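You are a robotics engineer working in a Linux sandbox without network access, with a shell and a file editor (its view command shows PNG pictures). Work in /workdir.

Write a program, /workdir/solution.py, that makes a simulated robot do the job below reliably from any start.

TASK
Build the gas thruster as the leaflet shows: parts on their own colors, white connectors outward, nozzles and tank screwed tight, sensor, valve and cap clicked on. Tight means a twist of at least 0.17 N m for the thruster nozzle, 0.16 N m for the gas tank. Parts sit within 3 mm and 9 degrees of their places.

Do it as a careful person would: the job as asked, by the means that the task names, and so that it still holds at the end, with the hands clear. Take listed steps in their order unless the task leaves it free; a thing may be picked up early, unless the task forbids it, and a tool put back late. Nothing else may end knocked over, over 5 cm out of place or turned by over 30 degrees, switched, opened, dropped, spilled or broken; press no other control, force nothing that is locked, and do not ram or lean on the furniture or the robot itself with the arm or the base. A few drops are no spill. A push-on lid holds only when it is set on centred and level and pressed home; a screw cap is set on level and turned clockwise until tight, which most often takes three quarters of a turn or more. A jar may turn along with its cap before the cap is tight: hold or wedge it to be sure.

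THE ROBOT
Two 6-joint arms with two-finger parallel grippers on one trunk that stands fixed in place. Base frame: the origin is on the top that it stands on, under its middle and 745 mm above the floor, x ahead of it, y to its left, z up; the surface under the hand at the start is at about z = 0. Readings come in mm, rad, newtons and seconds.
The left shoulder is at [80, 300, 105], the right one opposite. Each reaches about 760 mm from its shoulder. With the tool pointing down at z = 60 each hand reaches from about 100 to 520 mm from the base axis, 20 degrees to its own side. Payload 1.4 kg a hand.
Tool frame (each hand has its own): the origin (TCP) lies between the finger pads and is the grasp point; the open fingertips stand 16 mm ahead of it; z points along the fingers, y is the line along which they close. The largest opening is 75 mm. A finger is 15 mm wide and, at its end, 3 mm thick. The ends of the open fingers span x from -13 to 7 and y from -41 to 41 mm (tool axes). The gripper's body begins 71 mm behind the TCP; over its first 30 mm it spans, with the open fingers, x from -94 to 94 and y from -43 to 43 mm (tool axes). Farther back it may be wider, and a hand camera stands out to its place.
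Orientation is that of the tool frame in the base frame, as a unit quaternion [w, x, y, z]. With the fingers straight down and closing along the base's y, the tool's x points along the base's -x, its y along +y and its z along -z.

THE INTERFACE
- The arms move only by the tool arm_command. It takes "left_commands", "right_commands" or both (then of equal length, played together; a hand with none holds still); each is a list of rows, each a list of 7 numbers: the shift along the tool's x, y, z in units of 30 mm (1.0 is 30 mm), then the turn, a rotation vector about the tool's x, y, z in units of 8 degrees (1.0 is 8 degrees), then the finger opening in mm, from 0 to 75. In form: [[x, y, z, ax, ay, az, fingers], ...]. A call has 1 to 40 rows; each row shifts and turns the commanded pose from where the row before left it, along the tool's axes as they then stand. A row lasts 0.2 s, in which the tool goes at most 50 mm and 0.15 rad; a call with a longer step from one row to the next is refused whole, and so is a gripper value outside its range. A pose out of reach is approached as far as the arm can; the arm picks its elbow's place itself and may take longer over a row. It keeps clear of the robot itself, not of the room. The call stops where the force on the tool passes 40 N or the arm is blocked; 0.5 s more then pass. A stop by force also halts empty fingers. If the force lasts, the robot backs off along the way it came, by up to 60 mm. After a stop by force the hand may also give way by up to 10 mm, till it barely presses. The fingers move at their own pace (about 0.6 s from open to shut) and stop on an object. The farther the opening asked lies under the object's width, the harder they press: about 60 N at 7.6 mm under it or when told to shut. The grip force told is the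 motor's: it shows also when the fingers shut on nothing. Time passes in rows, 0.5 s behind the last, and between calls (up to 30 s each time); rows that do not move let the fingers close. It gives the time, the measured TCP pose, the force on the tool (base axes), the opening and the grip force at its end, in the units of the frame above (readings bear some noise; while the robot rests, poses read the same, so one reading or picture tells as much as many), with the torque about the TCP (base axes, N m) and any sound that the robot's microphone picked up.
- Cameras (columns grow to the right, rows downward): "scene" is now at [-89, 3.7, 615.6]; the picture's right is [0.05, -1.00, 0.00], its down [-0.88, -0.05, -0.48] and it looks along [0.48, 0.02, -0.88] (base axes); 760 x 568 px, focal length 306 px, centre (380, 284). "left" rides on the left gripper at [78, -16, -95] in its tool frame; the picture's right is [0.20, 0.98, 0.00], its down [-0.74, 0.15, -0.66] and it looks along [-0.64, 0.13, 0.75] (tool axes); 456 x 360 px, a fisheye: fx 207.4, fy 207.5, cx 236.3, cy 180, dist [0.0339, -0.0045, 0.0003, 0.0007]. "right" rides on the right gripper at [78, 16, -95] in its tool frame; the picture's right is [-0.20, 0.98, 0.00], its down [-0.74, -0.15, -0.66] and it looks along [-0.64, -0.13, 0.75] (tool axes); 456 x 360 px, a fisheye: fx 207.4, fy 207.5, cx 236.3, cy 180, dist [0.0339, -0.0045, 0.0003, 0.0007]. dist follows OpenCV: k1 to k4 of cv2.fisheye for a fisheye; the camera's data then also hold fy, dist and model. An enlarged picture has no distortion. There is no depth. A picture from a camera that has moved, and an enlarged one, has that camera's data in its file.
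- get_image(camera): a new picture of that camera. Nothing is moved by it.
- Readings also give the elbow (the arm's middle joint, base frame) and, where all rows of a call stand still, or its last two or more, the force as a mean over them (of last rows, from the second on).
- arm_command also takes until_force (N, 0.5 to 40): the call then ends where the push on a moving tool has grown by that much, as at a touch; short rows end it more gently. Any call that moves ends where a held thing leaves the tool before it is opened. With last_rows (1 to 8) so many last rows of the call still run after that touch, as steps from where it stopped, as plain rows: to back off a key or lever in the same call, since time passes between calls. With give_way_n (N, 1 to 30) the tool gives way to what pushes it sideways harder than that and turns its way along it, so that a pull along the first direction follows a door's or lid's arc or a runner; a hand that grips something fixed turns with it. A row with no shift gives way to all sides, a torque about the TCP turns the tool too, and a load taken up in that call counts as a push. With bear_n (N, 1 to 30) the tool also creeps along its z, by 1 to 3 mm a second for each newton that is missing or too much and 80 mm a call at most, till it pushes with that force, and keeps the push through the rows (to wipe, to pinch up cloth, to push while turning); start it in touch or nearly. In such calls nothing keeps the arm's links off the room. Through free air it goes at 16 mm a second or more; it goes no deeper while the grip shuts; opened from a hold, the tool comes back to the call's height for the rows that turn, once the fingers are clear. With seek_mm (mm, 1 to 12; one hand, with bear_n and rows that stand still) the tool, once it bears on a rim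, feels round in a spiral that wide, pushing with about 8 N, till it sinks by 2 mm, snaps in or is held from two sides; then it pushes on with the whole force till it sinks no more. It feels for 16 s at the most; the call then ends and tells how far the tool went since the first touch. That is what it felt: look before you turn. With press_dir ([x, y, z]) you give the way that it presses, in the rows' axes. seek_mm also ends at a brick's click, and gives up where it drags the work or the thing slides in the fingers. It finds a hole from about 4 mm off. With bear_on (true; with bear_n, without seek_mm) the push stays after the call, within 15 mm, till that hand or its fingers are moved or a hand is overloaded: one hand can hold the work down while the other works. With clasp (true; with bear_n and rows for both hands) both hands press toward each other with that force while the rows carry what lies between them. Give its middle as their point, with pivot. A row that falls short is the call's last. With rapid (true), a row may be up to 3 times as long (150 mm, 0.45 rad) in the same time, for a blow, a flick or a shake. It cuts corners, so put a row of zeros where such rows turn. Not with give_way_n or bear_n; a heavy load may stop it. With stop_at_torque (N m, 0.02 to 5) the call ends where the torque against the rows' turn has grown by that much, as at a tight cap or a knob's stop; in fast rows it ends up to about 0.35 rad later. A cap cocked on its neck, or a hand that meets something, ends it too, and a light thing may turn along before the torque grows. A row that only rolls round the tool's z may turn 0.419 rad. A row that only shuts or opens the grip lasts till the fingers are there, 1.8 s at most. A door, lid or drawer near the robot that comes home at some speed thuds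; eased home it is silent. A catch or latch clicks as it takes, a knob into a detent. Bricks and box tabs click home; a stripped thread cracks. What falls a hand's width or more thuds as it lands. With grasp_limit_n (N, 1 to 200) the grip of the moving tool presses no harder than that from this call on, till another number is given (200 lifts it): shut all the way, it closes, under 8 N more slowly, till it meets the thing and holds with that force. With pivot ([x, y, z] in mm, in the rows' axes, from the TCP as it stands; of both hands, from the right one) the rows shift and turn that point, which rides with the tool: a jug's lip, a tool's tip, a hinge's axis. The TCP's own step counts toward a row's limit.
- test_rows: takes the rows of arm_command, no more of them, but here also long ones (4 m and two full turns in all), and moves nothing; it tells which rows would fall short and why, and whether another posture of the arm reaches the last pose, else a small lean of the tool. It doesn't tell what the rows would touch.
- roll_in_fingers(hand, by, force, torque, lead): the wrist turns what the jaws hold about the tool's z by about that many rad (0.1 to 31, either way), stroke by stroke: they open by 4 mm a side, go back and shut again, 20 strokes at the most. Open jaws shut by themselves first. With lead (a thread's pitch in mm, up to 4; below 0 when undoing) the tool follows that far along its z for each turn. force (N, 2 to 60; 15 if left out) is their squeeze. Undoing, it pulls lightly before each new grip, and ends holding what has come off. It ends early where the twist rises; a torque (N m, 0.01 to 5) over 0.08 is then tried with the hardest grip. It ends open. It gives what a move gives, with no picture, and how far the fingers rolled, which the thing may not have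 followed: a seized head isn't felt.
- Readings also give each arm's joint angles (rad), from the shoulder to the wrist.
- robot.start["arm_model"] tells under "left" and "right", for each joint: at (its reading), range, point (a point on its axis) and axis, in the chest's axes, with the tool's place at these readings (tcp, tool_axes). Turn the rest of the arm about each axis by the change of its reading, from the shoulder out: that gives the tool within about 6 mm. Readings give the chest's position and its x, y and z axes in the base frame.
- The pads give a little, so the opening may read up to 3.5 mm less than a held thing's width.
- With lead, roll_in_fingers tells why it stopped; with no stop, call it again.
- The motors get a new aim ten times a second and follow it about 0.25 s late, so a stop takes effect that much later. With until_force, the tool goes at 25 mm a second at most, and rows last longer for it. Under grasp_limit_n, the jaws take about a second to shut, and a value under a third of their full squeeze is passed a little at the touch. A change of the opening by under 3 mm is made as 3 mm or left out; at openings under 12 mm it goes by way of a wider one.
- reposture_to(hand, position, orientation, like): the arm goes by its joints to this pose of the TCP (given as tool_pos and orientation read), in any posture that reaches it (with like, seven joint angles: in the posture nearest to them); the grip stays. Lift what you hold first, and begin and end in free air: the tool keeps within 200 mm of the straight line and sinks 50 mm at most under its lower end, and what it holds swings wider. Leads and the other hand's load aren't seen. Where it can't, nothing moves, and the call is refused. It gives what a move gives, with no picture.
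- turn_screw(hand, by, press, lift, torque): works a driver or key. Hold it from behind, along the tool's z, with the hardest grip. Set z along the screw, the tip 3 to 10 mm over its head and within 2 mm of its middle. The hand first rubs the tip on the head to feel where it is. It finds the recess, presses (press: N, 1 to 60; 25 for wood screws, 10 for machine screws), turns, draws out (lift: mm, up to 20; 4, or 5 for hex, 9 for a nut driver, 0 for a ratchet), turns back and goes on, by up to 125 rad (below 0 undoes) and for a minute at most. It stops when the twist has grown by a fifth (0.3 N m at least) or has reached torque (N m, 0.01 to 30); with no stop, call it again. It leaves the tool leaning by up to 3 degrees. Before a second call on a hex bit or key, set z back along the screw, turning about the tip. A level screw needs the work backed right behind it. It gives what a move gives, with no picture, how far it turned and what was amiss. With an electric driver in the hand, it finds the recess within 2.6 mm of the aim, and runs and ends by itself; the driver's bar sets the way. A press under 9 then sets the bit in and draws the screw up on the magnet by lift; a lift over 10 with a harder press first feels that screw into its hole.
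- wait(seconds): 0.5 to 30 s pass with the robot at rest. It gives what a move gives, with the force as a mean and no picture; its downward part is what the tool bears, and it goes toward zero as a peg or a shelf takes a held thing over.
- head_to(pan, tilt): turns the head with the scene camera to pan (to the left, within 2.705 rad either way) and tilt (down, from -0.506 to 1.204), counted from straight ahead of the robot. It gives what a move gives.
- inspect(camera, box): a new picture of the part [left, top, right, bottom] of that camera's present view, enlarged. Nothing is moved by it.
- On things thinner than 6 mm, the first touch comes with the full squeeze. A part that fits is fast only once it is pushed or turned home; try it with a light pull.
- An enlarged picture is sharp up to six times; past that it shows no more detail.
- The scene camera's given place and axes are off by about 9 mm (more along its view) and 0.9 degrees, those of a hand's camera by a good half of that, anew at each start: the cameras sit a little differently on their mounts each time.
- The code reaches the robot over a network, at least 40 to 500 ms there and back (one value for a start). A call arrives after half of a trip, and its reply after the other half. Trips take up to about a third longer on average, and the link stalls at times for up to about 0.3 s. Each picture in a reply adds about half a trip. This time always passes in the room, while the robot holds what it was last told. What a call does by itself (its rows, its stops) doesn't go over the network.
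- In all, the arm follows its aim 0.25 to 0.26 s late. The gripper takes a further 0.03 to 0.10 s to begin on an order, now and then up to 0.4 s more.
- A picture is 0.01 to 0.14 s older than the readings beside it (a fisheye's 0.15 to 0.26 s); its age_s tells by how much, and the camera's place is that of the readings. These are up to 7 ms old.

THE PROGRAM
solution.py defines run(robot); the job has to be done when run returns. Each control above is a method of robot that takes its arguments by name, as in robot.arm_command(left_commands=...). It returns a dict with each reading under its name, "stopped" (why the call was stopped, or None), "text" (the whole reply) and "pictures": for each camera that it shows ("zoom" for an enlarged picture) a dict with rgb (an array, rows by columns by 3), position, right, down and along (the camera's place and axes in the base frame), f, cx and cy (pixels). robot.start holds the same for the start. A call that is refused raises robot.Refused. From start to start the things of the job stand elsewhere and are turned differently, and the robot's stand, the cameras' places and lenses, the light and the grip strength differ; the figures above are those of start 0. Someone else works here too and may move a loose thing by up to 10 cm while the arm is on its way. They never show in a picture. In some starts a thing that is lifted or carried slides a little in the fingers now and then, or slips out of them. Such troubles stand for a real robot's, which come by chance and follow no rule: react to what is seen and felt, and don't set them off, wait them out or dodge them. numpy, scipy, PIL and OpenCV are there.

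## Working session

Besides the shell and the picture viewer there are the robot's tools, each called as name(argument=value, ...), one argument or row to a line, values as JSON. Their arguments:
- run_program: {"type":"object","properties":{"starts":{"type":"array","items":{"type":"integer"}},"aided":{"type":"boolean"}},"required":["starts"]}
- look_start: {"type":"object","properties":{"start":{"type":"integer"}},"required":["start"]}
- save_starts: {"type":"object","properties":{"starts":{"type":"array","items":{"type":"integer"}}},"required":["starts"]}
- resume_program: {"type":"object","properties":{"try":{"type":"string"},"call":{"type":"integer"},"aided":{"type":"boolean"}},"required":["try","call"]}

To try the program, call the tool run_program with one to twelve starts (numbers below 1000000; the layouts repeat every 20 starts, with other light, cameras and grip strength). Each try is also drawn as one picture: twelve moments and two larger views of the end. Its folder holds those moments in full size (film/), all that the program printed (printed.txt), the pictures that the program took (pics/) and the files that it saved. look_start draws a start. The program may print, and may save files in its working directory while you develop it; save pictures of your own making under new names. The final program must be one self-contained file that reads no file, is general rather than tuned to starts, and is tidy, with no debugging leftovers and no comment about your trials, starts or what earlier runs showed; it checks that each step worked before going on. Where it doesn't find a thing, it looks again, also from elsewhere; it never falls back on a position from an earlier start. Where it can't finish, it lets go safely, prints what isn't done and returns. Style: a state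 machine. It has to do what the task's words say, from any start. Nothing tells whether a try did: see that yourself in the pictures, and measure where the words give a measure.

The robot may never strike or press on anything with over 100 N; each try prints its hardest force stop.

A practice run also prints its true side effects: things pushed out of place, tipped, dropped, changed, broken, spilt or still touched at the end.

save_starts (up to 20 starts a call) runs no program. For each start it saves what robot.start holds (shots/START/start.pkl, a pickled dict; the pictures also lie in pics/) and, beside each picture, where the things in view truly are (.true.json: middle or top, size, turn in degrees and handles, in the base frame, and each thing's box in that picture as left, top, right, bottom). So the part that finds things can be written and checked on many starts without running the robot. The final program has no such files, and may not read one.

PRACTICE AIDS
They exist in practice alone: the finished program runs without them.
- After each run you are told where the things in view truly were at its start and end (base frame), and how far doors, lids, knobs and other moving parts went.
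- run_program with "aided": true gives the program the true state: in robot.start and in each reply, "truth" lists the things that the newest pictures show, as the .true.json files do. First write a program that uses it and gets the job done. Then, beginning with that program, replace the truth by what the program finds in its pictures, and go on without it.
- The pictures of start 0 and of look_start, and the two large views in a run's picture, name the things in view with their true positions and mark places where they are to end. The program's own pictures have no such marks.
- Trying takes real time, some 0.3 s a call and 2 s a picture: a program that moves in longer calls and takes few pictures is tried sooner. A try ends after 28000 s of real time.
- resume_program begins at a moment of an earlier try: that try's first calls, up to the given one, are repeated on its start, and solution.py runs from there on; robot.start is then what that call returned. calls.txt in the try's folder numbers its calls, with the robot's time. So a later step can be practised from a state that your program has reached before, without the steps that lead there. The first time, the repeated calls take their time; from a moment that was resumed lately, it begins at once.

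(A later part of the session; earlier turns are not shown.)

View /tmp/m.png

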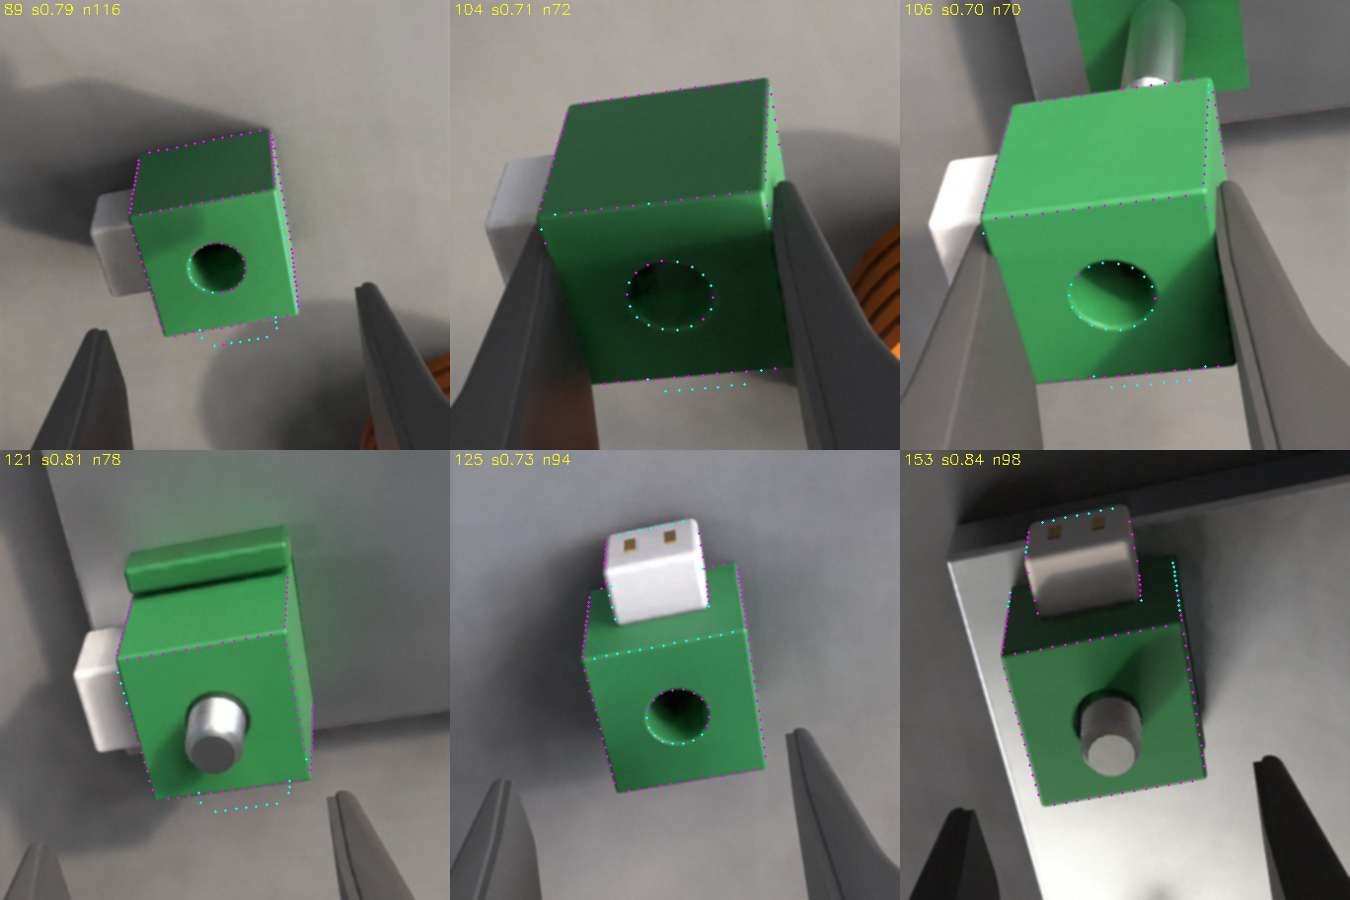

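```bash
cd /workdir; cat src/30_vision.py; sed -n 1,130p src/25_parts.py
```

```text
# ---------------------------------------------------------------- vision

EDGE_NOISE = 1.5  # pixels, allowing for neighbouring samples erring alike


class Picture:
    """A picture with its camera; the frame's axes are right, down and along the view."""

    def __init__(self, data):
        self.rgb = cv2.GaussianBlur(np.asarray(data["rgb"], np.float32), (0, 0), 0.8)
        self.size = np.array(self.rgb.shape[1::-1])
        self.lens, self.frame = Lens(data), camera_frame(data)
        self.blurs, self.masks = {}, {}

    @property
    def eye(self):
        return self.frame[:3, 3]

    def project(self, points):
        return self.lens.project(carry(inverse(self.frame), points))

    def rays(self, pixels):
        return self.lens.rays(pixels) @ self.frame[:3, :3].T

    def on_level(self, pixels, height):
        rays = self.rays(pixels)
        return self.eye + rays * (height - self.eye[2]) / np.minimum(rays[..., 2:], -1e-3)

    def shows(self, pixels, border=3):
        return np.all((pixels > border) & (pixels < self.size - border), -1)

    def sample(self, pixels, image=None):
        places = (pixels.reshape(-1, pixels.shape[-2], 2) - 0.5).astype(np.float32)
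        values = cv2.remap(self.rgb if image is None else image, places, None, cv2.INTER_LINEAR,
                           borderMode=cv2.BORDER_REPLICATE)
        return values.reshape(*pixels.shape[:-1], -1)

    def tints(self):
        """Hue, saturation and value against the colour of the surroundings."""
        ground = cv2.medianBlur(np.uint8(cv2.resize(self.rgb, None, fx=0.125, fy=0.125)), 21)
        ground = cv2.resize(cv2.blur(np.float32(ground), (5, 5)), self.size) + 4
        return cv2.cvtColor((self.rgb + 4) / ground, cv2.COLOR_RGB2HSV)

    def mask(self, tint):
        if tint not in self.masks:
            hue, saturation, _ = np.moveaxis(self.tints, -1, 0)
            near = np.abs((hue - tint.hue + 180) % 360 - 180) < tint.width
            self.masks[tint] = np.uint8(near & (saturation > tint.saturation))
        return self.masks[tint]

    def blurred(self, blur):
        if blur not in self.blurs:
            self.blurs[blur] = cv2.GaussianBlur(self.rgb, (0, 0), blur)
        return self.blurs[blur]

    def trace(self, shape, frame, blockers):
        """A shape's edges here: points, normals, contrasts, pixels and pixels per mm of normal."""
        points, normals, contrasts = shape.edges(frame, self.eye, blockers)
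        pixels = self.project(points)
        steps = (self.project(points + 0.1 * normals) - pixels) / 0.1
        keep = self.shows(pixels)
        return points[keep], normals[keep], contrasts[keep], pixels[keep], steps[keep]


class Lens:
    def __init__(self, data):
        self.focal, self.centre = data["f"], np.array([data["cx"], data["cy"]])
        self.bend = np.array(data["dist"]) if data.get("model") == "fisheye" else None

    def project(self, points):
        flat, depth = points[..., :2], points[..., 2:]
        if self.bend is None:
            return self.centre + self.focal * flat / np.maximum(depth, 1e-3)
        angle = np.arctan2(np.linalg.norm(flat, axis=-1, keepdims=True), depth)
        return self.centre + self.focal * unit(flat) * self.bent(angle)

    def bent(self, angle):
        return angle * np.polyval([*self.bend[::-1], 1], angle ** 2)

    def rays(self, pixels):
        flat = (np.asarray(pixels, float) - self.centre) / self.focal
        if self.bend is None:
            return unit(np.concatenate([flat, np.ones_like(flat[..., :1])], -1))
        angles = np.linspace(0, 1.7, 200)
        angle = np.interp(np.linalg.norm(flat, axis=-1, keepdims=True), self.bent(angles), angles)
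        return np.concatenate([unit(flat) * np.sin(angle), np.cos(angle)], -1)


def camera_frame(data):
    axes = np.array([data["right"], data["down"], data["along"]], float).T
    return pose(data["position"], Rotation.from_matrix(axes).as_matrix())


def edge_strength(slopes, levels, contrasts):
    """How well colour slopes across edges agree with their contrasts, relative to the light."""
    signed = -np.sum(slopes * contrasts, -1)
    strength = np.where(contrasts.any(-1), signed, 0.55 * np.linalg.norm(slopes, axis=-1))
    return strength / (levels + 40)


def search(picture, shape, frame, radius, blockers=(), blur=2.0):
    """Slide the shape over the level it stands on, by up to radius; gives best pose and score."""
    points, _, contrasts, pixels, steps = picture.trace(shape, frame, blockers)
    if len(points) < 12:
        return frame, 0.0
    pick = np.linspace(0, len(points) - 1, min(len(points), 160)).astype(int)
    points, contrasts, across = points[pick], contrasts[pick], unit(steps[pick])
    spacing = max(blur / np.median(np.linalg.norm(steps, axis=1)), radius / 30)
    blur = max(blur, 0.6 * spacing * np.median(np.linalg.norm(steps, axis=1)))
    ticks = np.arange(-radius, radius + spacing, spacing)
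    shifts = np.array([(x, y, 0) for x in ticks for y in ticks if math.hypot(x, y) <= radius])
    image = picture.blurred(round(2 * blur) / 2)
    pixels = picture.project(points + shifts[:, None])
    outer, inner = (picture.sample(pixels + s * blur * across, image) for s in (1, -1))
    strength = edge_strength(outer - inner, (outer + inner).mean(-1) / 2, contrasts)
    scores = np.mean(np.tanh(np.maximum(strength, 0) / 0.15) * picture.shows(pixels), 1)
    return shifted(frame, shifts[np.argmax(scores)]), float(scores.max())


def find_edges(picture, pixels, across, contrasts, window):
    """For each edge sample: how many pixels off the nearest clear edge lies, and its strength."""
    offsets = np.arange(-window - 3, window + 3.1, 0.5)
    lines = pixels[:, None] + offsets[:, None] * across[:, None]
    sideways = (across[:, ::-1] * (-1.5, 1.5))[:, None]
    colours = sum(picture.sample(lines + k * sideways) for k in (-1, 0, 1)) / 3
    slopes = 2 * gaussian_filter1d(colours, 1.5, axis=1, order=1)
    strength = edge_strength(slopes, colours.mean((1, 2))[:, None], contrasts[:, None])[:, 5:-5]
    offsets, rows = offsets[5:-5], np.arange(len(pixels))
    before, here, after = strength[:, :-2], strength[:, 1:-1], strength[:, 2:]
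    peaks = np.where((here >= before) & (here > after), here, 0)
    best = np.argmax(np.sqrt(np.maximum(peaks, 0)) * np.exp(-0.8 * (offsets[1:-1] / window) ** 2), 1)
    before, here, after = before[rows, best], here[rows, best], after[rows, best]
    fine = 0.25 * (before - after) / np.minimum(before - 2 * here + after, -1e-9)
    return offsets[best + 1] + np.clip(fine, -0.5, 0.5), peaks[rows, best]


@dataclass
class Fit:
    frame: np.ndarray
    information: np.ndarray
    support: float  # the share of the edge samples that are found
    count: int  # how many those are

    @property
    def evidence(self):
        """The samples found beyond those that chance would give."""
        return self.count * (1 - 0.3 / max(self.support, 0.01))


def fit(picture, shape, frame, deviation, blockers, windows, prior=None):
    """Settle a shape's edges on those of a picture; deviation is that of the prior pose."""
    prior = frame if prior is None else prior
    stiffness = np.diag(1 / deviation ** 2)
    for window in windows:
        points, normals, contrasts, pixels, steps = picture.trace(shape, frame, blockers)
        if len(points) == 0:
            return Fit(frame, np.zeros((6, 6)), 0.0, 0)
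        offsets, strength = find_edges(picture, pixels, unit(steps), contrasts, window)
        levers = np.hstack([normals, np.cross(points - frame[:3, 3], normals)])
        gains, trust = levers * np.linalg.norm(steps, axis=1)[:, None], np.clip((strength - 0.008) / 0.025, 0, 1)
        pull, twist = stiffness @ difference(prior, frame), np.zeros(6)
        for scale in np.geomspace(window, max(0.25 * window, 0.9), 8):
            weights = trust / (1 + ((offsets - gains @ twist) / scale) ** 2) ** 2
            weighted = gains.T * weights / EDGE_NOISE ** 2
            twist = np.linalg.solve(weighted @ gains + stiffness, weighted @ offsets + pull)
        frame = nudged(frame, twist)
    agree = trust * (np.abs(offsets - gains @ twist) < 1.2)
    return Fit(frame, weighted @ gains, float(agree.mean()), int(agree.sum()))


# ---------------------------------------------------------------- the kit

PLATE_TOP = 14.0
STEMS = {"blue": [(-62, -44), (-62, 44)], "green": [(62, -44), (62, 44)]}
STUDS = {"valve": (0, 50), "sensor": (-19, -50), "cap": (19, -50)}


def manifold_shape():
    """The manifold, with its origin in the middle of its underside."""
    top = PLATE_TOP
    solids = [Block((-80, -65, 0), (80, 65, top)), Lathe([(12, top, None), (12, top + 14, None)])]
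    marks = [ring((0, 0, top + 14), 6.4, DARK)]
    for colour, contrast in (("blue", BLUE), ("green", GREEN)):
        for x, y in STEMS[colour]:
            out = np.sign(x)
            solids.append(Lathe([(4.2, top, None), (4.2, top + 33, None)], (x, y)))
            fence = sorted((45.5 * out, 49.3 * out))
            solids.append(Block((fence[0], y - 12, top), (fence[1], y + 12, top + 6)))
            marks.append(stroke((x + 12 * out, y - 11, top), (x + 12 * out, y + 11, top),
                                (out, 0, 0), contrast))
            marks += [stroke((x - 9 * out, y + 12 * side, top), (x + 11 * out, y + 12 * side, top),
                             (0, side, 0), contrast) for side in (-1, 1)]
    for name, contrast in (("valve", DARK), ("sensor", YELLOW), ("cap", RED)):
        solids.append(Lathe([(4.6, top, None), (4.6, top + 10, None)], STUDS[name]))
        marks.append(ring((*STUDS[name], top), 12, contrast))
    marks += [ring((x, 0, top + 1.3), 1.35, DARK) for x in (-70, -45, 45, 70)]
    for side in (-1, 1):
        marks.append(stroke((-77, 64.6 * side, top), (77, 64.6 * side, top), (0, side, 0), BRIGHT, 5))
        marks.append(stroke((79.6 * side, -62, top), (79.6 * side, 62, top), (side, 0, 0), BRIGHT, 5))
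    return Shape(solids, marks)


def coil_shape(colour):
    """A coil, with its connector toward +x."""
    return Shape([Block((-12, -12, 0), (12, 12, 24), colour, ANY), Block((11, -7, 3), (21, 7, 16), BRIGHT)],
                 [ring((0, 0, z), 4.7, DARK) for z in (0, 24)])


def plug_shape(foot, body, shoulder, top, joint=None):
    """A part that clicks on: a foot, a coloured body and a chamfer up to the top (radius, z)."""
    marks = [ring((0, 0, 0), 8.95, foot), ring((0, 0, 0), 4.8, DARK), ring((0, 0, top[1]), top[0], ANY),
             ring((0, 0, 11), 8.95, joint, -UP) if joint else ring((0, 0, shoulder), 8.95, ANY)]
    return Shape([Lathe([(8.95, 0, foot), (8.95, 11, body), (8.95, shoulder, body), (*top, None)])], marks)


def nozzle_shape():
    return Shape([Lathe([(11.8, 0, BRASS), (11.8, 12, None), (6, 12.01, ANY), (12, 34, None)])],
                 [ring((0, 0, 0), 11.8, BRASS), ring((0, 0, 12), 11.8, ANY),
                  ring((0, 0, 34), 12, ANY), ring((0, 0, 34), 10.3, DARK)])


def filter_shape():
    return Shape([Lathe([(5, 0, None), (6, 1, ANY), (6, 35, None), (5, 36, None)])],
                 [ring((0, 0, 1), 6, ANY), ring((0, 0, 35), 6, ANY)])


def tank_shape():
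    dome = [(24 * math.cos(a), 78 + 20 * math.sin(a), ANY) for a in np.radians(range(0, 90, 11))]
    return Shape([Lathe([(18.3, 0, BRASS), (18.3, 18, None), (28, 18.01, None), (28, 22, None),
                         (24, 22.01, ANY), *dome])],
                 [ring((0, 0, 0), 18.3, BRASS), ring((0, 0, 18), 28, ANY), ring((0, 0, 22), 28, ANY),
                  ring((0, 0, 62.2), 24.1, GREEN, -UP), ring((0, 0, 72), 24.1, GREEN, UP)])


def collar_shape():
    return Shape([Lathe([(27.9, 0, ORANGE), (27.9, 28, None)])],
                 [ring((0, 0, 0), 27.9, ORANGE), ring((0, 0, 28), 27.9, ANY), ring((0, 0, 28), 24.4, ANY)])


SHEET = pose(matrix=rotation((0, math.radians(27), 0)))  # the leaflet's page leans back along x


def leaflet_shape():
    """The leaflet's stand, with its origin in the middle of the page's lower edge."""
    top = carry(SHEET, (0, 0, 297))
    marks = [stroke((0, -208, 0), (0, 208, 0), (-1, 0, 0), BRIGHT, 6)]
    marks += [stroke((0, y, 0), top + (0, y, 0), (0, y, 0), ANY, 9) for y in (-210, 210)]
    return Shape([Hull([corner + (0, y, 0) for corner in (0 * top, top, (193, 0, 0) + 0 * top) for y in (-210, 210)])],
                 marks)


@dataclass(frozen=True)
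class Tint:
    """A range of hues in degrees, and the least saturation that counts."""
    hue: float
    width: float
    saturation: float


BLUE_TINT, GREEN_TINT, RED_TINT = Tint(217, 16, 0.3), Tint(137, 28, 0.25), Tint(0, 11, 0.4)
YELLOW_TINT, BRASS_TINT = Tint(50, 14, 0.33), Tint(41, 12, 0.28)
ORANGE_TINT, BRONZE_TINT = Tint(20, 9, 0.4), Tint(28, 14, 0.15)


def band(radius, low, high):
    return np.vstack([ring((0, 0, z), radius, ANY, step=radius / 3)[:, :3] for z in np.linspace(low, high, 3)])


@dataclass(eq=False)
class Kind:
    name: str
    shape: Shape
    width: float  # between the fingers
    height: float
    tint: Tint = None
    patch: np.ndarray = None  # points of the surface that have the tint
    levels: tuple = ()  # heights at which it may be gripped; the first suits fitting it
    bulks: list = None
    round: bool = True

    def __post_init__(self):
        self.bulks = self.bulks or [column(self.width / 2, 0, self.height)]
        self.size = max(self.width, self.height)


def coil_kind(name, colour, tint):
    faces = [np.roll(point, axis) for point in itertools.product((-12, 12), (-9, 9), (-9, 9)) for axis in range(3)]
    return Kind(name, coil_shape(colour), 24, 24, tint, faces + 12 * UP, (14, 20),
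                [box((-12, -12, 0), (12, 12, 24)), box((12, -7, 3), (21, 7, 16))], round=False)


MANIFOLD = Kind("manifold", manifold_shape(), 160, 47, round=False, bulks=[
    box((-80, -65, 0), (80, 65, PLATE_TOP)), column(12, 0, 28),
    *[box((x - 2, y - 12, 0), (x + 2, y + 12, 20)) for x in (-47.4, 47.4) for y in (-44, 44)],
    *[column(4.5, 0, 47, place) for places in STEMS.values() for place in places],
    *[column(4.5, 0, 24, place) for place in STUDS.values()]])
BLUE_COIL, GREEN_COIL = coil_kind("blue coil", BLUE, BLUE_TINT), coil_kind("green coil", GREEN, GREEN_TINT)
NOZZLE = Kind("nozzle", nozzle_shape(), 24, 34, BRASS_TINT, band(11.8, 2, 10), (15, 30))
CAP = Kind("cap", plug_shape(RED, RED, 18, (8, 19)), 18, 19, RED_TINT, band(9, 3, 16), (15,))
VALVE = Kind("valve", plug_shape(BRASS, DARK, 24, (6, 28), (-0.8, -0.5, 0.3)), 18, 28,
```

```bash
cd /workdir; grep -c "leant" runs/034_*/log.txt; grep -n "BUG" runs/034_*/log.txt | head; for d in runs/034_*; do echo "$d: snaps $(grep -c -i "snap\|click" $d/calls.txt) $(grep -c '   \* .*click' $d/log.txt)"; grep TROUBLE $d/log.txt | cut -c1-150; done; cat dev/stop.py
```

```text
runs/034_start123/log.txt:2
runs/034_start125/log.txt:0
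runs/034_start126/log.txt:0
runs/034_start127/log.txt:0
runs/034_start128/log.txt:0
runs/034_start129/log.txt:0
runs/034_start130/log.txt:0
runs/034_start131/log.txt:0
runs/034_start133/log.txt:0
runs/034_start134/log.txt:0
runs/034_start138/log.txt:0
runs/034_start139/log.txt:0
runs/034_start123: snaps 0 0
[316 389s] TROUBLE the blue coil or something by it is in the way of the fingers 
[405 504s] TROUBLE the blue coil did not come between the fingers 
[424 535s] TROUBLE the blue coil or something by it is in the way of the fingers 
runs/034_start125: snaps 0 0
[194 314s] TROUBLE the left arm stopped: stopped in row 1 (left hand): the force on the tool passed its limit at 43 N (the readings are from after the
[214 355s] TROUBLE the blue coil or something by it is in the way of the fingers 
[237 410s] TROUBLE the left arm fell short 
[240 418s] TROUBLE the left arm fell short 
runs/034_start126: snaps 0 0
[391 547s] TROUBLE the green coil has left the fingers 
runs/034_start127: snaps 0 0
[359 542s] TROUBLE the nozzle is not where it was 
runs/034_start128: snaps 0 0
[279 480s] TROUBLE the nozzle is not where it was 
runs/034_start129: snaps 0 0
runs/034_start130: snaps 0 0
[123 153s] TROUBLE the left arm fell short 
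[200 262s] TROUBLE the blue coil is not where it was 
[257 357s] TROUBLE the left arm cannot reach that far 
[410 619s] TROUBLE the nozzle has left the fingers 
runs/034_start131: snaps 0 0
[369 629s] TROUBLE the nozzle is not where it was 
runs/034_start133: snaps 0 0
[74 116s] TROUBLE the collar had to be drawn over the table 
[89 151s] TROUBLE the green coil had to be drawn over the table 
[106 191s] TROUBLE the collar had to be drawn over the table 
[300 539s] TROUBLE the green coil sticks 14 mm over its seat 
runs/034_start134: snaps 0 0
[56 67s] TROUBLE the green coil is not where it was 
[65 89s] TROUBLE the blue coil lies another way than it seemed 
runs/034_start138: snaps 0 0
[184 261s] TROUBLE the nozzle is not where it was 
[806 1370s] TROUBLE the cap does not click 
[827 1406s] TROUBLE the cap does not click 
[1108 1868s] TROUBLE the collar is not home 
runs/034_start139: snaps 0 0
[288 518s] TROUBLE the nozzle is not where it was 
_call2=Rig.call
class _Stop(Exception): pass
def _stopping(self,name,**k):
    if _N[0]>=STOP_AT: raise _Stop
    return _call2(self,name,**k)
Rig.call=_stopping
def run(robot):
    try: Job(robot).run()
    except _Stop: pass
```

```bash
cd /workdir; cat src/80_planning.py
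```

```text
# ---------------------------------------------------------------- planning

TOOL_DOWN = pose(matrix=np.diag([-1.0, 1.0, -1.0]))
SPINS = 24  # ways round a round part that are tried
TILT_STEP = 9
RAISED = [(-0.1, 1.6, 1.05, math.pi / 2), (-0.35, 1.6, 1.45, math.pi / 2)]  # the middle joints, to swing round with
PARKED = np.array([0.0, -0.72, 2.0, 1.4, math.pi / 2, 0.0])
STROKE_COST = 5.0  # the most that a pose within a screwing stroke may cost
LEG_COST = 5.0  # of setting a part down and taking it anew
FAR = 620.0  # a part beyond this that cannot be gripped is drawn nearer before the assembly grows in the way
DRAG, DRAG_DEPTH = 100.0, 16.0  # how far a part is drawn, and how far under its top the fingertips then aim


@dataclass(frozen=True)
class Grasp:
    """The tool at a part. Angles are in degrees; with a tilt above 0 the camera sinks."""
    kind: Kind
    level: float
    depth: float
    tilt: int
    spin: int
    slant: int = 0  # by so much the closing fingers turn a coil

    @property
    def across(self):
        """Whether the fingers close on a coil's connector."""
        return not self.kind.round and self.spin % 180 != 0

    @property
    def width(self):
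        return 33 if self.across else self.kind.width

    @property
    def opening(self):
        return self.width + 12 + abs(self.slant) // 4

    @property
    def point(self):
        return np.array([4.5 * self.across, 0, self.level])

    def frame(self):
        return (upright(*self.point, math.radians(self.spin + self.slant)) @ TOOL_DOWN
                @ pose(matrix=rotation((0, -math.radians(self.tilt), 0))) @ pose((0, 0, -self.depth)))

    def family(self, lean=0):
        """Grasps of one family hold a part alike."""
        return self.level, self.depth, (self.tilt + lean) % 360, 0 if self.kind.round else self.spin


@dataclass
class Touch:
    """The shut fingertips just over a part, in place of a grasp."""
    frame: np.ndarray
    opening = 0


@functools.cache
def grasps_for(kind, purpose):
    """The grasps with which to "take", "set" down or "fit" a kind of part."""
    spins = range(0, 360, 360 // SPINS if kind.round else 90)
    if purpose == "fit":
        choices = kind.levels[:1 if kind.round else 2], [PADS], range(-36, 46, TILT_STEP), spins
    else:
        slants = (0, -20, 20) if purpose == "take" and not kind.round else (0,)
        choices = kind.levels, [PADS, TIPS], range(-180, 180, TILT_STEP), spins, slants
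    return [Grasp(kind, *choice) for choice in itertools.product(*choices)]


@dataclass
class Hold:
    """An arm's way to hold a part at a place."""
    arm: Arm
    grasp: Grasp
    place: np.ndarray
    way: np.ndarray  # the shift that takes the fingers clear
    cost: float
    seat: Seat = None
    stroke: float = 0.0  # how far the part can be turned clockwise from there

    @property
    def tool(self):
        return self.place @ self.grasp.frame

    @property
    def opening(self):
        return self.grasp.opening - (4 if self.seat else 0)


def find_holds(world, kind, place, purpose, part=None, seat=None):
    """The best hold of each arm and family at a place, which may be that of a part or a seat."""
    grasps = grasps_for(kind, purpose)
    tools = place @ np.array([grasp.frame for grasp in grasps])
    openings = np.array([grasp.opening - (4 if seat else 0) for grasp in grasps])
    usable = (np.abs(tools[:, 2, 1]) < 0.12) & (tools[:, 2, 2] < -0.5)
    top = carry(place, (0, 0, kind.height / 2))[2] + max(kind.height, kind.width) / 2
    ways = 8 * UP - tools[:, :3, 2] * np.minimum(top - tools[:, 2, 3:] + 26, 70)
    if seat:
        ways[:] = max(seat.entry, kind.height - kind.levels[0] + 22) * UP
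    tilts, holds = np.degrees(np.arccos(np.clip(-tools[:, 2, 2], -1, 1))), {}
    for arm in world.rig.arms:
        if np.linalg.norm(place[:3, 3] - arm.chain.foot) > 790:
            continue
        costs, obstacles = np.full(len(grasps), np.inf), world.obstacles(arm, [part])
        for opening in set(openings[usable]):
            group = usable & (openings == opening)
            costs[group] = rate_ways(arm, tools[group], ways[group], opening, obstacles)
        for index in np.flatnonzero(np.isfinite(costs)):
            grasp, stroke = grasps[index], 0
            cost = costs[index] + (tilts[index] / (12 if seat else 30)) ** 1.5 + 2 * grasp.across
            cost += 0.5 * (grasp.level != kind.levels[0]) + 2 * (grasp.depth != PADS) + 3 * (grasp.slant != 0)
            cost += world.snag_cost(tools[index])
            if seat and seat.pitch:
                ahead = costs[index - index % SPINS + (index - np.arange(1, 15)) % SPINS]
                stroke = int(np.argmin(np.append(ahead < STROKE_COST, False)))
                cost += 16 / stroke + np.mean(ahead[:stroke]) / 2 if stroke > 1 else np.inf
            key = (arm, grasp.family())
            if cost < (holds[key].cost if key in holds else np.inf):
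                holds[key] = Hold(arm, grasp, place, ways[index], cost, seat, stroke * math.tau / SPINS)
    return holds


def rate_ways(arm, tools, ways, opening, obstacles):
    """What it costs to move the tool from each pose along its way; infinite where it cannot."""
    costs, live = np.zeros(len(tools)), np.arange(len(tools))
    for part in (0, 1, 0.5):
        poses = tools[live].copy()
        poses[:, :3, 3] += part * ways[live]
        joints, room = arm.solve(poses)
        live, joints, room = live[room > 0.07], joints[room > 0.07], room[room > 0.07]
        if len(live) == 0:
            break
        gap = gaps(arm, joints, opening, obstacles)
        cost = 0.08 / room + 0.3 * np.maximum(1.1 - joints[:, 2], 0) / (joints[:, 2] - 0.2) * 4
        cost += 3 * np.exp(-np.maximum(gap[:, 1:], 0) / 5).sum(1) + 0.05 * joints[:, 5] ** 2
        costs[live] = np.maximum(costs[live], cost)
        live = live[gap.min(1) > 1.5]
    result = np.full(len(tools), np.inf)
    result[live] = costs[live]
    return result


def room_at(world, points):
    """How far points of the table are from anything that is known or was seen there."""
    room = np.min([bulk.distance(points) for bulk in world.bulks()], 0)
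    return np.minimum(room, cKDTree(CELLS[~world.bare]).query(points)[0] + 15) * world.covers(points, 0)


def free_spots(world):
    """Clear spots on the table that suit the one arm, the other and both."""
    feet = np.array([arm.chain.foot for arm in world.rig.arms])
    points = grid(np.arange(100, 640, 30), np.arange(-630, 640, 30), [10.0])
    room = room_at(world, points)
    points, room = points[room > 50], room[room > 50]
    awkward = np.abs(np.linalg.norm(points[:, None] - feet, axis=-1) - 400) ** 2 / 300
    spots = []
    for scores in (np.minimum(room, 130) - part for part in (awkward.max(1), *awkward.T) for _ in range(2)):
        for spot in spots:
            scores[np.linalg.norm(points - spot, axis=1) < 90] = -np.inf
        if np.isfinite(scores).any():
            spots.append(points[np.argmax(scores)])
    return spots


@dataclass
class Leg:
    """A part's next journey: how it is taken, and how it is then fitted or set down."""
    part: Thing
    take: Hold
    leave: Hold
    cost: float = 0.0
    tries: int = 0  # at entering the seat
    snaps: int = 0  # how many had been heard before the last try
    spin: int = None  # the side from which the part counts as held

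    def adopt(self, hold):
        """A round part is alike from all sides, so let it count as held from the side that a hold has."""
        if self.part.kind.round:
            turn = (self.take.grasp.spin if self.spin is None else self.spin) - hold.grasp.spin
            hold.arm.grip, self.spin = hold.arm.grip @ upright(0, 0, 0, math.radians(turn)), hold.grasp.spin


def plan_leg(world, seats):
    """The first leg of the cheapest way to bring a part to one of these seats."""
    for part in world.loose_parts:
        far = all(np.linalg.norm(part.centre - arm.chain.foot) > FAR for arm in world.rig.arms)
        if far and not find_holds(world, part.kind, part.frame, "take", part):
            with contextlib.suppress(Trouble):
                return plan_drag(world, [part])
    takes, onward = {}, {}
    for seat in seats:
        ends = onward.setdefault(seat.kind, {})
        for key, hold in find_holds(world, seat.kind, world.manifold.frame @ seat.home, "fit", seat=seat).items():
            ends[key] = min(ends.get(key, (np.inf,)), (hold.cost, hold), key=lambda end: end[0])
    for part in world.parts:
        if part.kind in onward and part.seat is None:
            takes[part] = find_holds(world, part.kind, part.frame, "take", part)

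    def cheapest():
        legs = [Leg(part, hold, onward[part.kind][key][1], hold.cost + onward[part.kind][key][0])
                for part, holds in takes.items() for key, hold in holds.items() if key in onward[part.kind]]
        return min(legs, key=lambda leg: leg.cost, default=Leg(None, None, None, np.inf))

    for lying in (False, True):
        for kind, ends in onward.items():
            least = min((cost for cost, _ in ends.values()), default=np.inf)
            if cheapest().cost > least + LEG_COST + (30 if lying else 4):
                extend_by_stops(find_stops(world, kind, lying), ends)
    return cheapest() if cheapest().part else plan_drag(world, takes)


def plan_drag(world, parts):
    """How to draw one of these parts, which lie too far off or too close to something, to a better place."""
    legs = []
    for part, arm, angle in itertools.product(parts, world.rig.arms, np.arange(12) * math.tau / 12):
        shift, balls = DRAG * heading(angle), carry(part.frame, part_balls(part.kind)[:, :3])
        swept = balls + np.linspace(0, 1, 8)[:, None, None] * shift
        room = np.min([bulk.distance(swept).min(1) for bulk in world.bulks([part])], 0)
        if room.min() < min(room[0] - 1, 10):
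            continue
        tools, costs = touches(arm, part, balls, heading(angle))
        low, ways = pose(-DRAG_DEPTH * UP) @ tools, 25 * UP - 40 * tools[:, :3, 2]
        obstacles, goal = world.obstacles(arm, [part]), part.centre + shift
        costs += np.maximum(*(rate_ways(arm, low, way, 0, obstacles) for way in (ways, 0 * ways + shift)))
        costs += abs(np.linalg.norm(goal - arm.chain.foot) - 400) / 10 - min(room_at(world, goal[None])[0], 70) / 8
        for index in np.flatnonzero(np.isfinite(costs)):
            touch = Touch(inverse(part.frame) @ tools[index])
            holds = [Hold(arm, touch, place, ways[index], 0.0) for place in (part.frame, shifted(part.frame, shift))]
            legs.append(Leg(part, *holds, costs[index] + world.snag_cost(tools[index])))
    if not legs:
        raise Lost(next(iter(parts)), "cannot be got at where it seems to be")
    return min(legs, key=lambda leg: leg.cost)


def touches(arm, part, balls, along):
    """Poses with the fingertips just over a part's back, or over a collar's inside, and their costs."""
    back = along * (np.max((part.centre - balls) @ along) + 7)
    points = [part.centre - back] + [part.centre + 14 * along] * (part.kind is COLLAR and not part.turns)
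    bearing, top = math.atan2(*(part.centre - arm.chain.foot)[1::-1]), balls[:, 2].max() + 4
    angles = np.radians(grid((0, 25, 45, 54, 63), range(-90, 91, 45), range(-40, 41, 20)))
    tools = [upright(*point[:2], top, bearing + turn) @ TOOL_DOWN @ pose(matrix=rotation((0, -lean, 0)))
             @ upright(0, 0, -16, roll) for point in points for lean, roll, turn in angles]
    return np.array(tools), np.concatenate([np.abs(angles) @ (1, 0, 2) + 15 * index for index in range(len(points))])


def plan_regrip(world, part, seat):
    """How to take hold again of a part that is on its seat."""
    holds = find_holds(world, part.kind, part.frame, "fit", part, seat)
    if not holds:
        raise Trouble(f"the {part.kind.name} cannot be gripped on its seat")
    hold = min(holds.values(), key=lambda one: one.cost)
    return Leg(part, hold, hold)


def plan_stop(world, leg):
    """Where to set down the part of a leg that cannot be gone on with."""
    key = leg.take.arm, leg.take.grasp.family()
    holds = [stop[key] for stop in find_stops(world, leg.part.kind, False) if key in stop]
    return min(holds, key=lambda hold: hold.cost, default=leg.take)


def find_stops(world, kind, lying):
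    """For places where a part may be set down, maybe also on its side, the holds that it has there."""
    rests = [np.eye(4)] + lying * resting_poses(kind)[1:2 if kind.round else 3]
    return [find_holds(world, kind, upright(spot[0], spot[1], 0, yaw) @ rest, "set")
            for spot in free_spots(world) for rest in rests
            for yaw in np.arange(1 if kind.round and rest[2, 2] > 0.7 else 6) * math.tau / 6]


def extend_by_stops(stops, onward):
    """Add the holds that lead on by way of setting the part down."""
    for _ in range(3):
        for holds in stops:
            rest = LEG_COST + min((hold.cost + onward[key][0] for key, hold in holds.items() if key in onward),
                                  default=np.inf)
            for hold, lean in itertools.product(holds.values(), (0, -TILT_STEP, TILT_STEP)):
                key, cost = (hold.arm, hold.grasp.family(lean)), hold.cost + rest + 3 * (lean != 0)
                if cost < onward.get(key, (np.inf,))[0]:
                    onward[key] = cost, hold


def rows_between(arm, first, last):
    """Postures from one to the other, close enough for a row each, easing in and out."""
    probes = first + np.linspace(0, 1, 9)[:, None] * (last - first)
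    tools = arm.chain.forward(probes)[0]
    twists = np.array([difference(after, before) for before, after in zip(tools, tools[1:])])
    rows = 8 * max(np.linalg.norm(twists[:, :3], axis=1).max() / 38,
                   np.linalg.norm(twists[:, 3:], axis=1).max() / 0.135, 0.01)
    speeds = np.array([0.5, *np.ones(max(0, math.ceil(rows) - 1)), 0.5])
    return first + (np.cumsum(speeds) / speeds.sum())[:, None] * (last - first)


def escapes(arm, joints):
    """Postures that lie higher and nearer to the arm's foot than this one."""
    tool = arm.forward(joints)[0]
    outward = unit((tool[:3, 3] - arm.chain.foot) * (1, 1, 0))
    poses = [nudged(tool, np.concatenate([rise * UP - back * outward, lean * np.cross(outward, UP)]))
             for rise, back, lean in ((30, 0, 0), (65, 0, 0), (105, 0, 0), (40, 30, 0.1), (75, 40, 0.25),
                                      (120, 20, 0.4), (110, 110, 0.1), (70, 150, -0.15), (60, -40, 0))]
    postures, room = arm.solve(poses)
    return [joints, *postures[room > 0.05], *np.array([[joints[0], *middle, joints[5]] for middle in RAISED])]


def plan_path(world, arm, goal):
    """Postures, one a row, that take the arm and its load to the goal clear of everything."""
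    obstacles, load = world.obstacles(arm), load_balls(arm)
    opening = max(arm.opening, arm.reading("finger_gap"))
    start = arm.joints
    ends = arm.forward(np.array([start, goal]))[0][:, :3, 3]
    end_gaps = gaps(arm, np.array([start, goal]), opening, obstacles, load)

    def is_free(first, last, margin):
        postures = rows_between(arm, first, last)
        postures = np.vstack([postures, (postures + np.vstack([first, postures[:-1]])) / 2])
        away = np.linalg.norm(arm.forward(postures)[0][:, None, :3, 3] - ends, axis=-1)
        needed = np.minimum((end_gaps - 1.5 + away[..., None] / 8).min(1), margin)
        needed[:, 1] = np.minimum(needed[:, 1], 4)
        return (gaps(arm, postures, opening, obstacles, load) >= needed).all()

    for margin in (28, 18, 9):
        if is_free(start, goal, margin):
            return rows_between(arm, start, goal)
        outs = [way for way in escapes(arm, start) if is_free(start, way, margin)]
        ins = [way for way in escapes(arm, goal) if is_free(way, goal, margin)]
        routes = [[start, out, back, goal] for out in outs for back in ins]
        for route in sorted(routes, key=lambda stops: np.abs(np.diff(stops, axis=0)[:, :5]).sum()):
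            if is_free(route[1], route[2], margin):
                return np.vstack([rows_between(arm, first, last) for first, last in zip(route, route[1:])
                                  if first is not last])
    raise Trouble(f"the {arm.name} arm finds no clear way")


def viewpoints(world, arm, count):
    """Postures, as unlike each other as may be, from which the hand's camera sees the manifold."""
    centre = world.manifold.centre
    toward = centre - arm.chain.foot
    poses = []
    for turn, reach, tilt, lean, roll in itertools.product(
            (-0.6, -0.3, 0, 0.3, 0.6), (190, 260, 330, 400, 470), (0, 0.35, 0.7), (-0.3, 0, 0.3),
            (-1.5, -0.7, 0, 0.7, 1.5)):
        bearing = math.atan2(toward[1], toward[0]) + turn
        frame = upright(*(arm.chain.foot + reach * heading(bearing))[:2], 135, bearing) @ TOOL_DOWN
        poses.append(frame @ pose(matrix=rotation((0, -tilt, 0)) @ rotation((lean, 0, 0)) @ rotation((0, 0, roll))))
    poses = np.array(poses)
    cameras = poses @ arm.mount
    local = np.einsum("nij,ni->nj", cameras[:, :3, :3], centre - cameras[:, :3, 3])
    distance, pixels = np.linalg.norm(local, axis=1), arm.lens.project(local)
    rim = 207 * 75 / distance
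    seen = (np.abs(pixels[:, 0] - 236) + rim < 170) & (pixels[:, 1] - rim > 20) & (pixels[:, 1] + rim < 205)
    seen &= world.covers(poses[:, :3, 3], 40)
    joints, room = arm.solve(poses[seen])
    joints, distance = joints[room > 0.1], distance[seen][room > 0.1]
    clear = gaps(arm, joints, arm.opening, world.obstacles(arm), horizon=40)
    clear = (clear[:, 2:].min(1) > 30) & (clear[:, 1] > 10)
    joints, distance = joints[clear], distance[clear]
    if len(joints) == 0:
        raise Trouble(f"the {arm.name} hand finds no view of the manifold")
    chosen, joints = [joints[np.argmin(distance)]], joints[distance <= max(330, np.sort(distance)[:25].max())]
    while len(chosen) < count:
        apart = np.linalg.norm((joints[:, None] - chosen) * (2, 1, 1, 1, 2, 0.7), axis=-1).min(1)
        chosen.append(joints[np.argmax(apart)])
    return [chosen[0], *sorted(chosen[1:], key=lambda posture: posture[5])]
```

```bash
cd /workdir; cat src/85_handling.py; sed -n 130,214p src/25_parts.py
```

```text
# ---------------------------------------------------------------- handling

TOUCH = 3.0  # mm by which the aim lies under the tool when it bears lightly on something
INWARD, OUTWARD = 0.6, 1.5  # how far a parked arm may turn; inward, its elbow swings out toward the next bench


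def go(world, arm, posture):
    """Take the arm to a posture by a clear way."""
    arm.move(plan_path(world, arm, posture), rest=2)
    arm.aim_known = False
    if np.abs(arm.joints - posture).max() > 0.06:
        raise Blocked(f"the {arm.name} arm fell short")


def travel(world, arm, tool):
    """Take the tool to a pose; if there is no clear way, the other arm first turns aside."""
    joints, room = arm.solve([tool])
    if room[0] < 0:
        raise Trouble(f"the {arm.name} arm cannot reach that far")
    for swing in (OUTWARD / 2, OUTWARD):
        with contextlib.suppress(Trouble):
            plan_path(world, arm, joints[0])
            break
        park(world, next(other for other in world.rig.arms if other is not arm), swing)
    go(world, arm, joints[0])


def park(world, arm, swing=None):
    """Fold the arm up over its foot, turned outward by swing or about as it stands, if there is room."""
    outward = np.sign(arm.chain.foot[1]) * arm.chain.axes[0, 2]
    swing = np.clip(outward * arm.joints[0], 0, OUTWARD) if swing is None else swing
    swings = np.maximum(swing + np.linspace(-1, 1, 11), -INWARD)
    postures = PARKED + np.outer(outward * swings, np.eye(6)[0])
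    room = gaps(arm, postures, arm.opening, world.obstacles(arm), load_balls(arm), 20)[:, 2:].min(1)
    posture = postures[np.argmax(room - 10 * np.abs(swings - swing))]
    if np.abs(arm.joints - posture).max() > 0.06:
        go(world, arm, posture)


def vantages(world, thorough):
    """Bring the cameras to one viewpoint after another; yields the camera that is to look."""
    rig = world.rig
    yield rig.head
    pan, tilt = rig.robot.start["head pan, tilt"]
    near = rig.arms[int((world.manifold.centre[1] if world.manifold else pan) < 0)]
    views = [(0.0, 0.0, 0), (OUTWARD, 0.0, 0), (-INWARD, -INWARD, 0), (0.7, 0.4, 0)]
    for own, other, turn in views + thorough * [(0.0, 0.0, 0.7), (0.0, 0.0, -0.7), (0.3, -0.3, 0)]:
        for arm in rig.arms:
            with contextlib.suppress(Trouble):
                park(world, arm, own if arm is near else other)
        rig.head.turn(pan + turn, tilt)
        yield rig.head
        yield from (arm for arm in rig.arms if thorough and arm.calibrated and not turn)


def calibrate(world, arm):
    """Learn an arm's errors from looks at the manifold."""
    failures = 0
    for index, posture in enumerate(viewpoints(world, arm, 8)):
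        try:
            go(world, arm, posture)
            check(world, arm, world.manifold, *((40, 4) if failures == index else (20, 2)))
        except Trouble as trouble:
            failures += 1
            if failures > 3 or isinstance(trouble, Blocked) and failures > 1:
                raise Lost(world.manifold, f"is not seen well by the {arm.name} hand") from trouble
    arm.calibrated = True


def seat_views(world, arm):
    """Yields where the hand is, and then at other viewpoints of the manifold."""
    yield
    for posture in viewpoints(world, arm, 4):
        go(world, arm, posture)
        yield


def close_on(arm, part, grasp):
    """Shut the fingers on a part; they square it and centre it between them."""
    arm.set_fingers(0)
    if not grasp.width - 5 < arm.reading("finger_gap") < grasp.width + 2:
        raise Lost(part, "did not come between the fingers")
    grip = inverse(arm.tool) @ part.frame @ pose(grasp.point)
    closing = grip[:3, :3] @ heading(math.radians(grasp.spin + 90))
    grip = nudged(grip, np.array([0, -grip[1, 3], 0, *np.cross(closing, (0, 1, 0))]))
    arm.load, arm.grip = part, grip @ pose(-grasp.point)


def reach_for(world, part, hold):
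    """Bring the fingers to a part, as it is seen from close by."""
    arm = hold.arm
    arm.opening = hold.opening
    travel(world, arm, shifted(hold.tool, hold.way))
    check(world, arm, world.manifold if hold.seat else part)
    if not hold.seat and np.linalg.norm(difference(part.frame, hold.place)[3:]) > 0.4:
        raise Trouble(f"the {part.kind.name} lies another way than it seemed")
    tool = part.frame @ hold.grasp.frame
    if arm.distance(shifted(tool, hold.way)) > 3:
        arm.slide(shifted(tool, hold.way))
    arm.slide(shifted(tool, 0.3 * hold.way))
    arm.slide(tool, 4.0)
    arm.settle(tool)
    if arm.distance(tool) > 4:
        raise Lost(part, "or something by it is in the way of the fingers")


def drag(arm, shift, way):
    """Bear lightly on what is under the fingertips, draw it over the table and leave it."""
    down = -DRAG_DEPTH * UP
    path = np.vstack([np.linspace(0, down, 5)[1:], np.linspace(down, down + shift, 20),
                      np.linspace(down + shift, shift + way, 8)])
    arm.move(arm.trace([shifted(arm.tool, point) for point in path]), rest=2)


def lift(world, arm, way):
    """Raise the load from the table: straight up, or the way that the hand came if that is clearer."""
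    tool, obstacles = arm.tool, world.obstacles(arm)

    def clearance(shift):
        joints, room = arm.solve([shifted(tool, part * shift) for part in (0.3, 0.6, 1)])
        return gaps(arm, joints, arm.reading("finger_gap"), obstacles, load_balls(arm), 12)[:, 1:].min() \
            if room.min() > 0.04 else -np.inf

    way = max(50 * UP, 30 * UP + way / 2, way, key=clearance)
    arm.slide(shifted(tool, 8 * UP), 4.0)
    arm.slide(shifted(tool, way), 10.0, rest=2)


def let_go(arm, opening):
    """Stop bearing on the load and open the fingers."""
    arm.take_aim()
    arm.load = None
    arm.set_fingers(opening)


def withdraw(arm):
    """Draw the hand back from whatever is near its fingers, as far as the arm can."""
    tool = arm.tool
    for way in (-50 * tool[:3, 2] + 15 * UP, -30 * tool[:3, 2]):
        if tool[2, 3] < 150 and arm.solve([shifted(tool, way)])[1][0] > 0.02:
            return arm.slide(shifted(tool, way))


def foot_offset(arm, target):
    """Where the load's foot is, from where it would be with the tool at the target."""
    return ((arm.tool - target) @ arm.grip)[:3, 3]


def sink(arm, target, bottom, first=11):
    """Lower the load straight down until it rests, or to bottom; gives its height over the target."""
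    for step in itertools.chain([first], itertools.repeat(11, 8)):
        aimed = foot_offset(arm, target)[2] + arm.lead[2]
        drop = min(step, aimed - bottom)
        if drop < 0.5:
            break
        arm.nudge(*[np.array([0, 0, -part, 0, 0, 0]) for part in np.linspace(0, drop, math.ceil(drop / 3) + 1)[1:]])
        if arm.lead[2] < -TOUCH:
            break
    return foot_offset(arm, target)[2]


def set_down(world, hold):
    """Stand or lay the load on the table at a hold's place."""
    arm, part = hold.arm, hold.arm.load
    lowest = carry(hold.tool @ arm.grip, part_balls(part.kind)[:, :3])[:, 2].min() - 2
    tool = shifted(hold.tool, -lowest * UP)
    travel(world, arm, shifted(tool, hold.way))
    arm.slide(shifted(tool, 5 * UP), 6.0)
    if sink(arm, tool, -9) > 5 and arm.reading("wrist_force")[2] < -arm.lead[2] / 4:
        raise Blocked(f"the {part.kind.name} does not come down to the table")
    shift = (arm.tool @ arm.grip - hold.place)[:3, 3] * (1, 1, 0)
    let_go(arm, hold.opening)
    part.put(shifted(hold.place, shift), 3.0)
    arm.slide(shifted(arm.tool, hold.way), rest=2)
    check(world, arm, part)


VALVE = Kind("valve", plug_shape(BRASS, DARK, 24, (6, 28), (-0.8, -0.5, 0.3)), 18, 28,
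             BRASS_TINT, band(9, 3, 8), (16, 22))
SENSOR = Kind("sensor", plug_shape(ANY, YELLOW, 30, (7, 33), YELLOW), 18, 33,
              YELLOW_TINT, band(9, 14, 28), (18, 27))
FILTER = Kind("filter", filter_shape(), 12, 36, BRONZE_TINT, band(6, 4, 32), (30,))
TANK = Kind("tank", tank_shape(), 48, 98, GREEN_TINT, band(24, 65, 70), (58,),
            [column(24, 0, 98), column(28, 0, 22)])
COLLAR = Kind("collar", collar_shape(), 56, 28, ORANGE_TINT, band(28, 4, 24), (20, 25))
KIT = {BLUE_COIL: 2, GREEN_COIL: 2, NOZZLE: 4, CAP: 1, VALVE: 1, SENSOR: 1, FILTER: 1, TANK: 1, COLLAR: 1}

LEAFLET = Kind("leaflet", leaflet_shape(), 420, 265, round=False, bulks=[
    box((-10, -220, -60), (175, 220, 308)).at(SHEET), box((200, -900, 0), (600, 900, 900))])  # and the wall behind
PRINT = [(-182, 197, 275, 291), (-143, -58, 8, 77), (75, 135, 22, 62),
         *[(y - 28, y + 28, 199, 229) for y in (153, 53, -48, -150)],
         *[(y - 26, y + 26, 110, 140) for y in (153, 53, -48)]]  # the page's dark patches: y from, to, z from, to


def resting_poses(kind):
    """How a part may rest on the table: upright, on a side, or upside down if that differs."""
    turns = [(0, 0, 0), (0, -math.radians(94 if kind is TANK else 90), 0)]
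    turns += [] if kind.round else [(math.pi / 2, 0, 0), (-math.pi / 2, 0, 0)]
    turns += [] if kind in (FILTER, TANK, COLLAR) else [(math.pi, 0, 0)]
    poses = [pose(matrix=rotation(turn)) @ pose(-kind.height / 2 * UP) for turn in turns]
    return [shifted(frame, (kind.height if abs(frame[2, 2]) > 0.7 else kind.width + 4 * (kind is TANK)) / 2 * UP)
            for frame in poses]


@dataclass(eq=False)
class Seat:
    """A part's place on the manifold. Heights are those of its foot over that place."""
    kind: Kind
    home: np.ndarray
    entry: float  # from where it is lowered
    guide: float  # where it meets its stem, stud or bore
    loose: float = 0.0  # where it rests until it is clicked or screwed on
    pitch: float = 0.0


def leaflet_steps():
    """The seats in the leaflet's order; within a step the order is free."""
    stems = [(kind, x, y) for kind, colour in ((BLUE_COIL, "blue"), (GREEN_COIL, "green")) for x, y in STEMS[colour]]
    return [[Seat(kind, upright(x, y, PLATE_TOP, 0 if x > 0 else math.pi), 42, 33) for kind, x, y in stems],
            [Seat(NOZZLE, upright(x, y, PLATE_TOP + 24), 20, 9, loose=4, pitch=1.0) for _, x, y in stems],
            [Seat(kind, upright(*STUDS[kind.name], PLATE_TOP), 20, 10, loose=2) for kind in (CAP, VALVE, SENSOR)],
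            [Seat(FILTER, upright(0, 0, PLATE_TOP), 24, 14)],
            [Seat(TANK, upright(0, 0, PLATE_TOP), 45, 14, loose=6, pitch=1.5)],
            [Seat(COLLAR, upright(0, 0, PLATE_TOP + 22), 86, 58)]]


# ---------------------------------------------------------------- the hand

PADS, TIPS = 6.0, 13.0  # how far ahead of the TCP a part is held in a deep and in a shallow grasp
FINGER = [(16, -4, 2.5), (-8, -27, 7), (-52, -70, 25), (-62, -95, 26)]  # z, back edge's x, thickness
FINGER_FRONT = 7.0
FINGER_SHAPES = {side: Shape([Hull([(x, side * y, z) for z, back, thickness in pair
                                    for x in (back, FINGER_FRONT) for y in (0, thickness)])
                              for pair in zip(FINGER, FINGER[1:])]) for side in (-1, 1)}
BODY_SHAPE = Shape([Block((-95, -48, -130), (7, 48, -62))])


def hand_balls(opening, camera):
    """Balls (x, y, z, radius) that fill the hand, in the tool's frame."""
    levels, backs, thicknesses = np.array(FINGER[::-1]).T
    balls, z = [], 14.0
    while z > -64:
        radius, back = max(2, np.interp(z, levels, thicknesses) / 2), np.interp(z, levels, backs)
        count = 2 + int((FINGER_FRONT - back - 2 * radius) / max(6, 1.4 * radius))
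        balls += [(x, side * (opening / 2 + radius), z, radius) for side in (-1, 1)
                  for x in np.linspace(FINGER_FRONT - radius, back + radius, count)]
        z -= max(4, 0.9 * radius)
    balls += [(x, y, -80, 18) for x in (-78, -55, -32, -9) for y in (-30, 0, 30)]
    balls += [(x, y, -68, 5) for x in (-91, 3) for y in (-43, 0, 43)]
    balls += [(-44, 0, -115, 36), (-44, 0, -150, 36)]
    centre = carry(camera, (0, 0, -13))
    balls += [(*(part * centre + (1 - part) * np.array([-20, 0, -120])), 12) for part in (0.25, 0.5, 0.75)]
    return np.array(balls + [(*centre, 21)])


def part_balls(kind):
    """Small balls over a part's flank and ends, in its own frame."""
    radius = (kind.bulks[-1].radius or 14) - 2
    return np.array([(*(radius * heading(angle) + z * UP), 2) for angle in np.arange(8) * math.tau / 8
                     for z in (2, kind.height / 2, kind.height - 2)])
```

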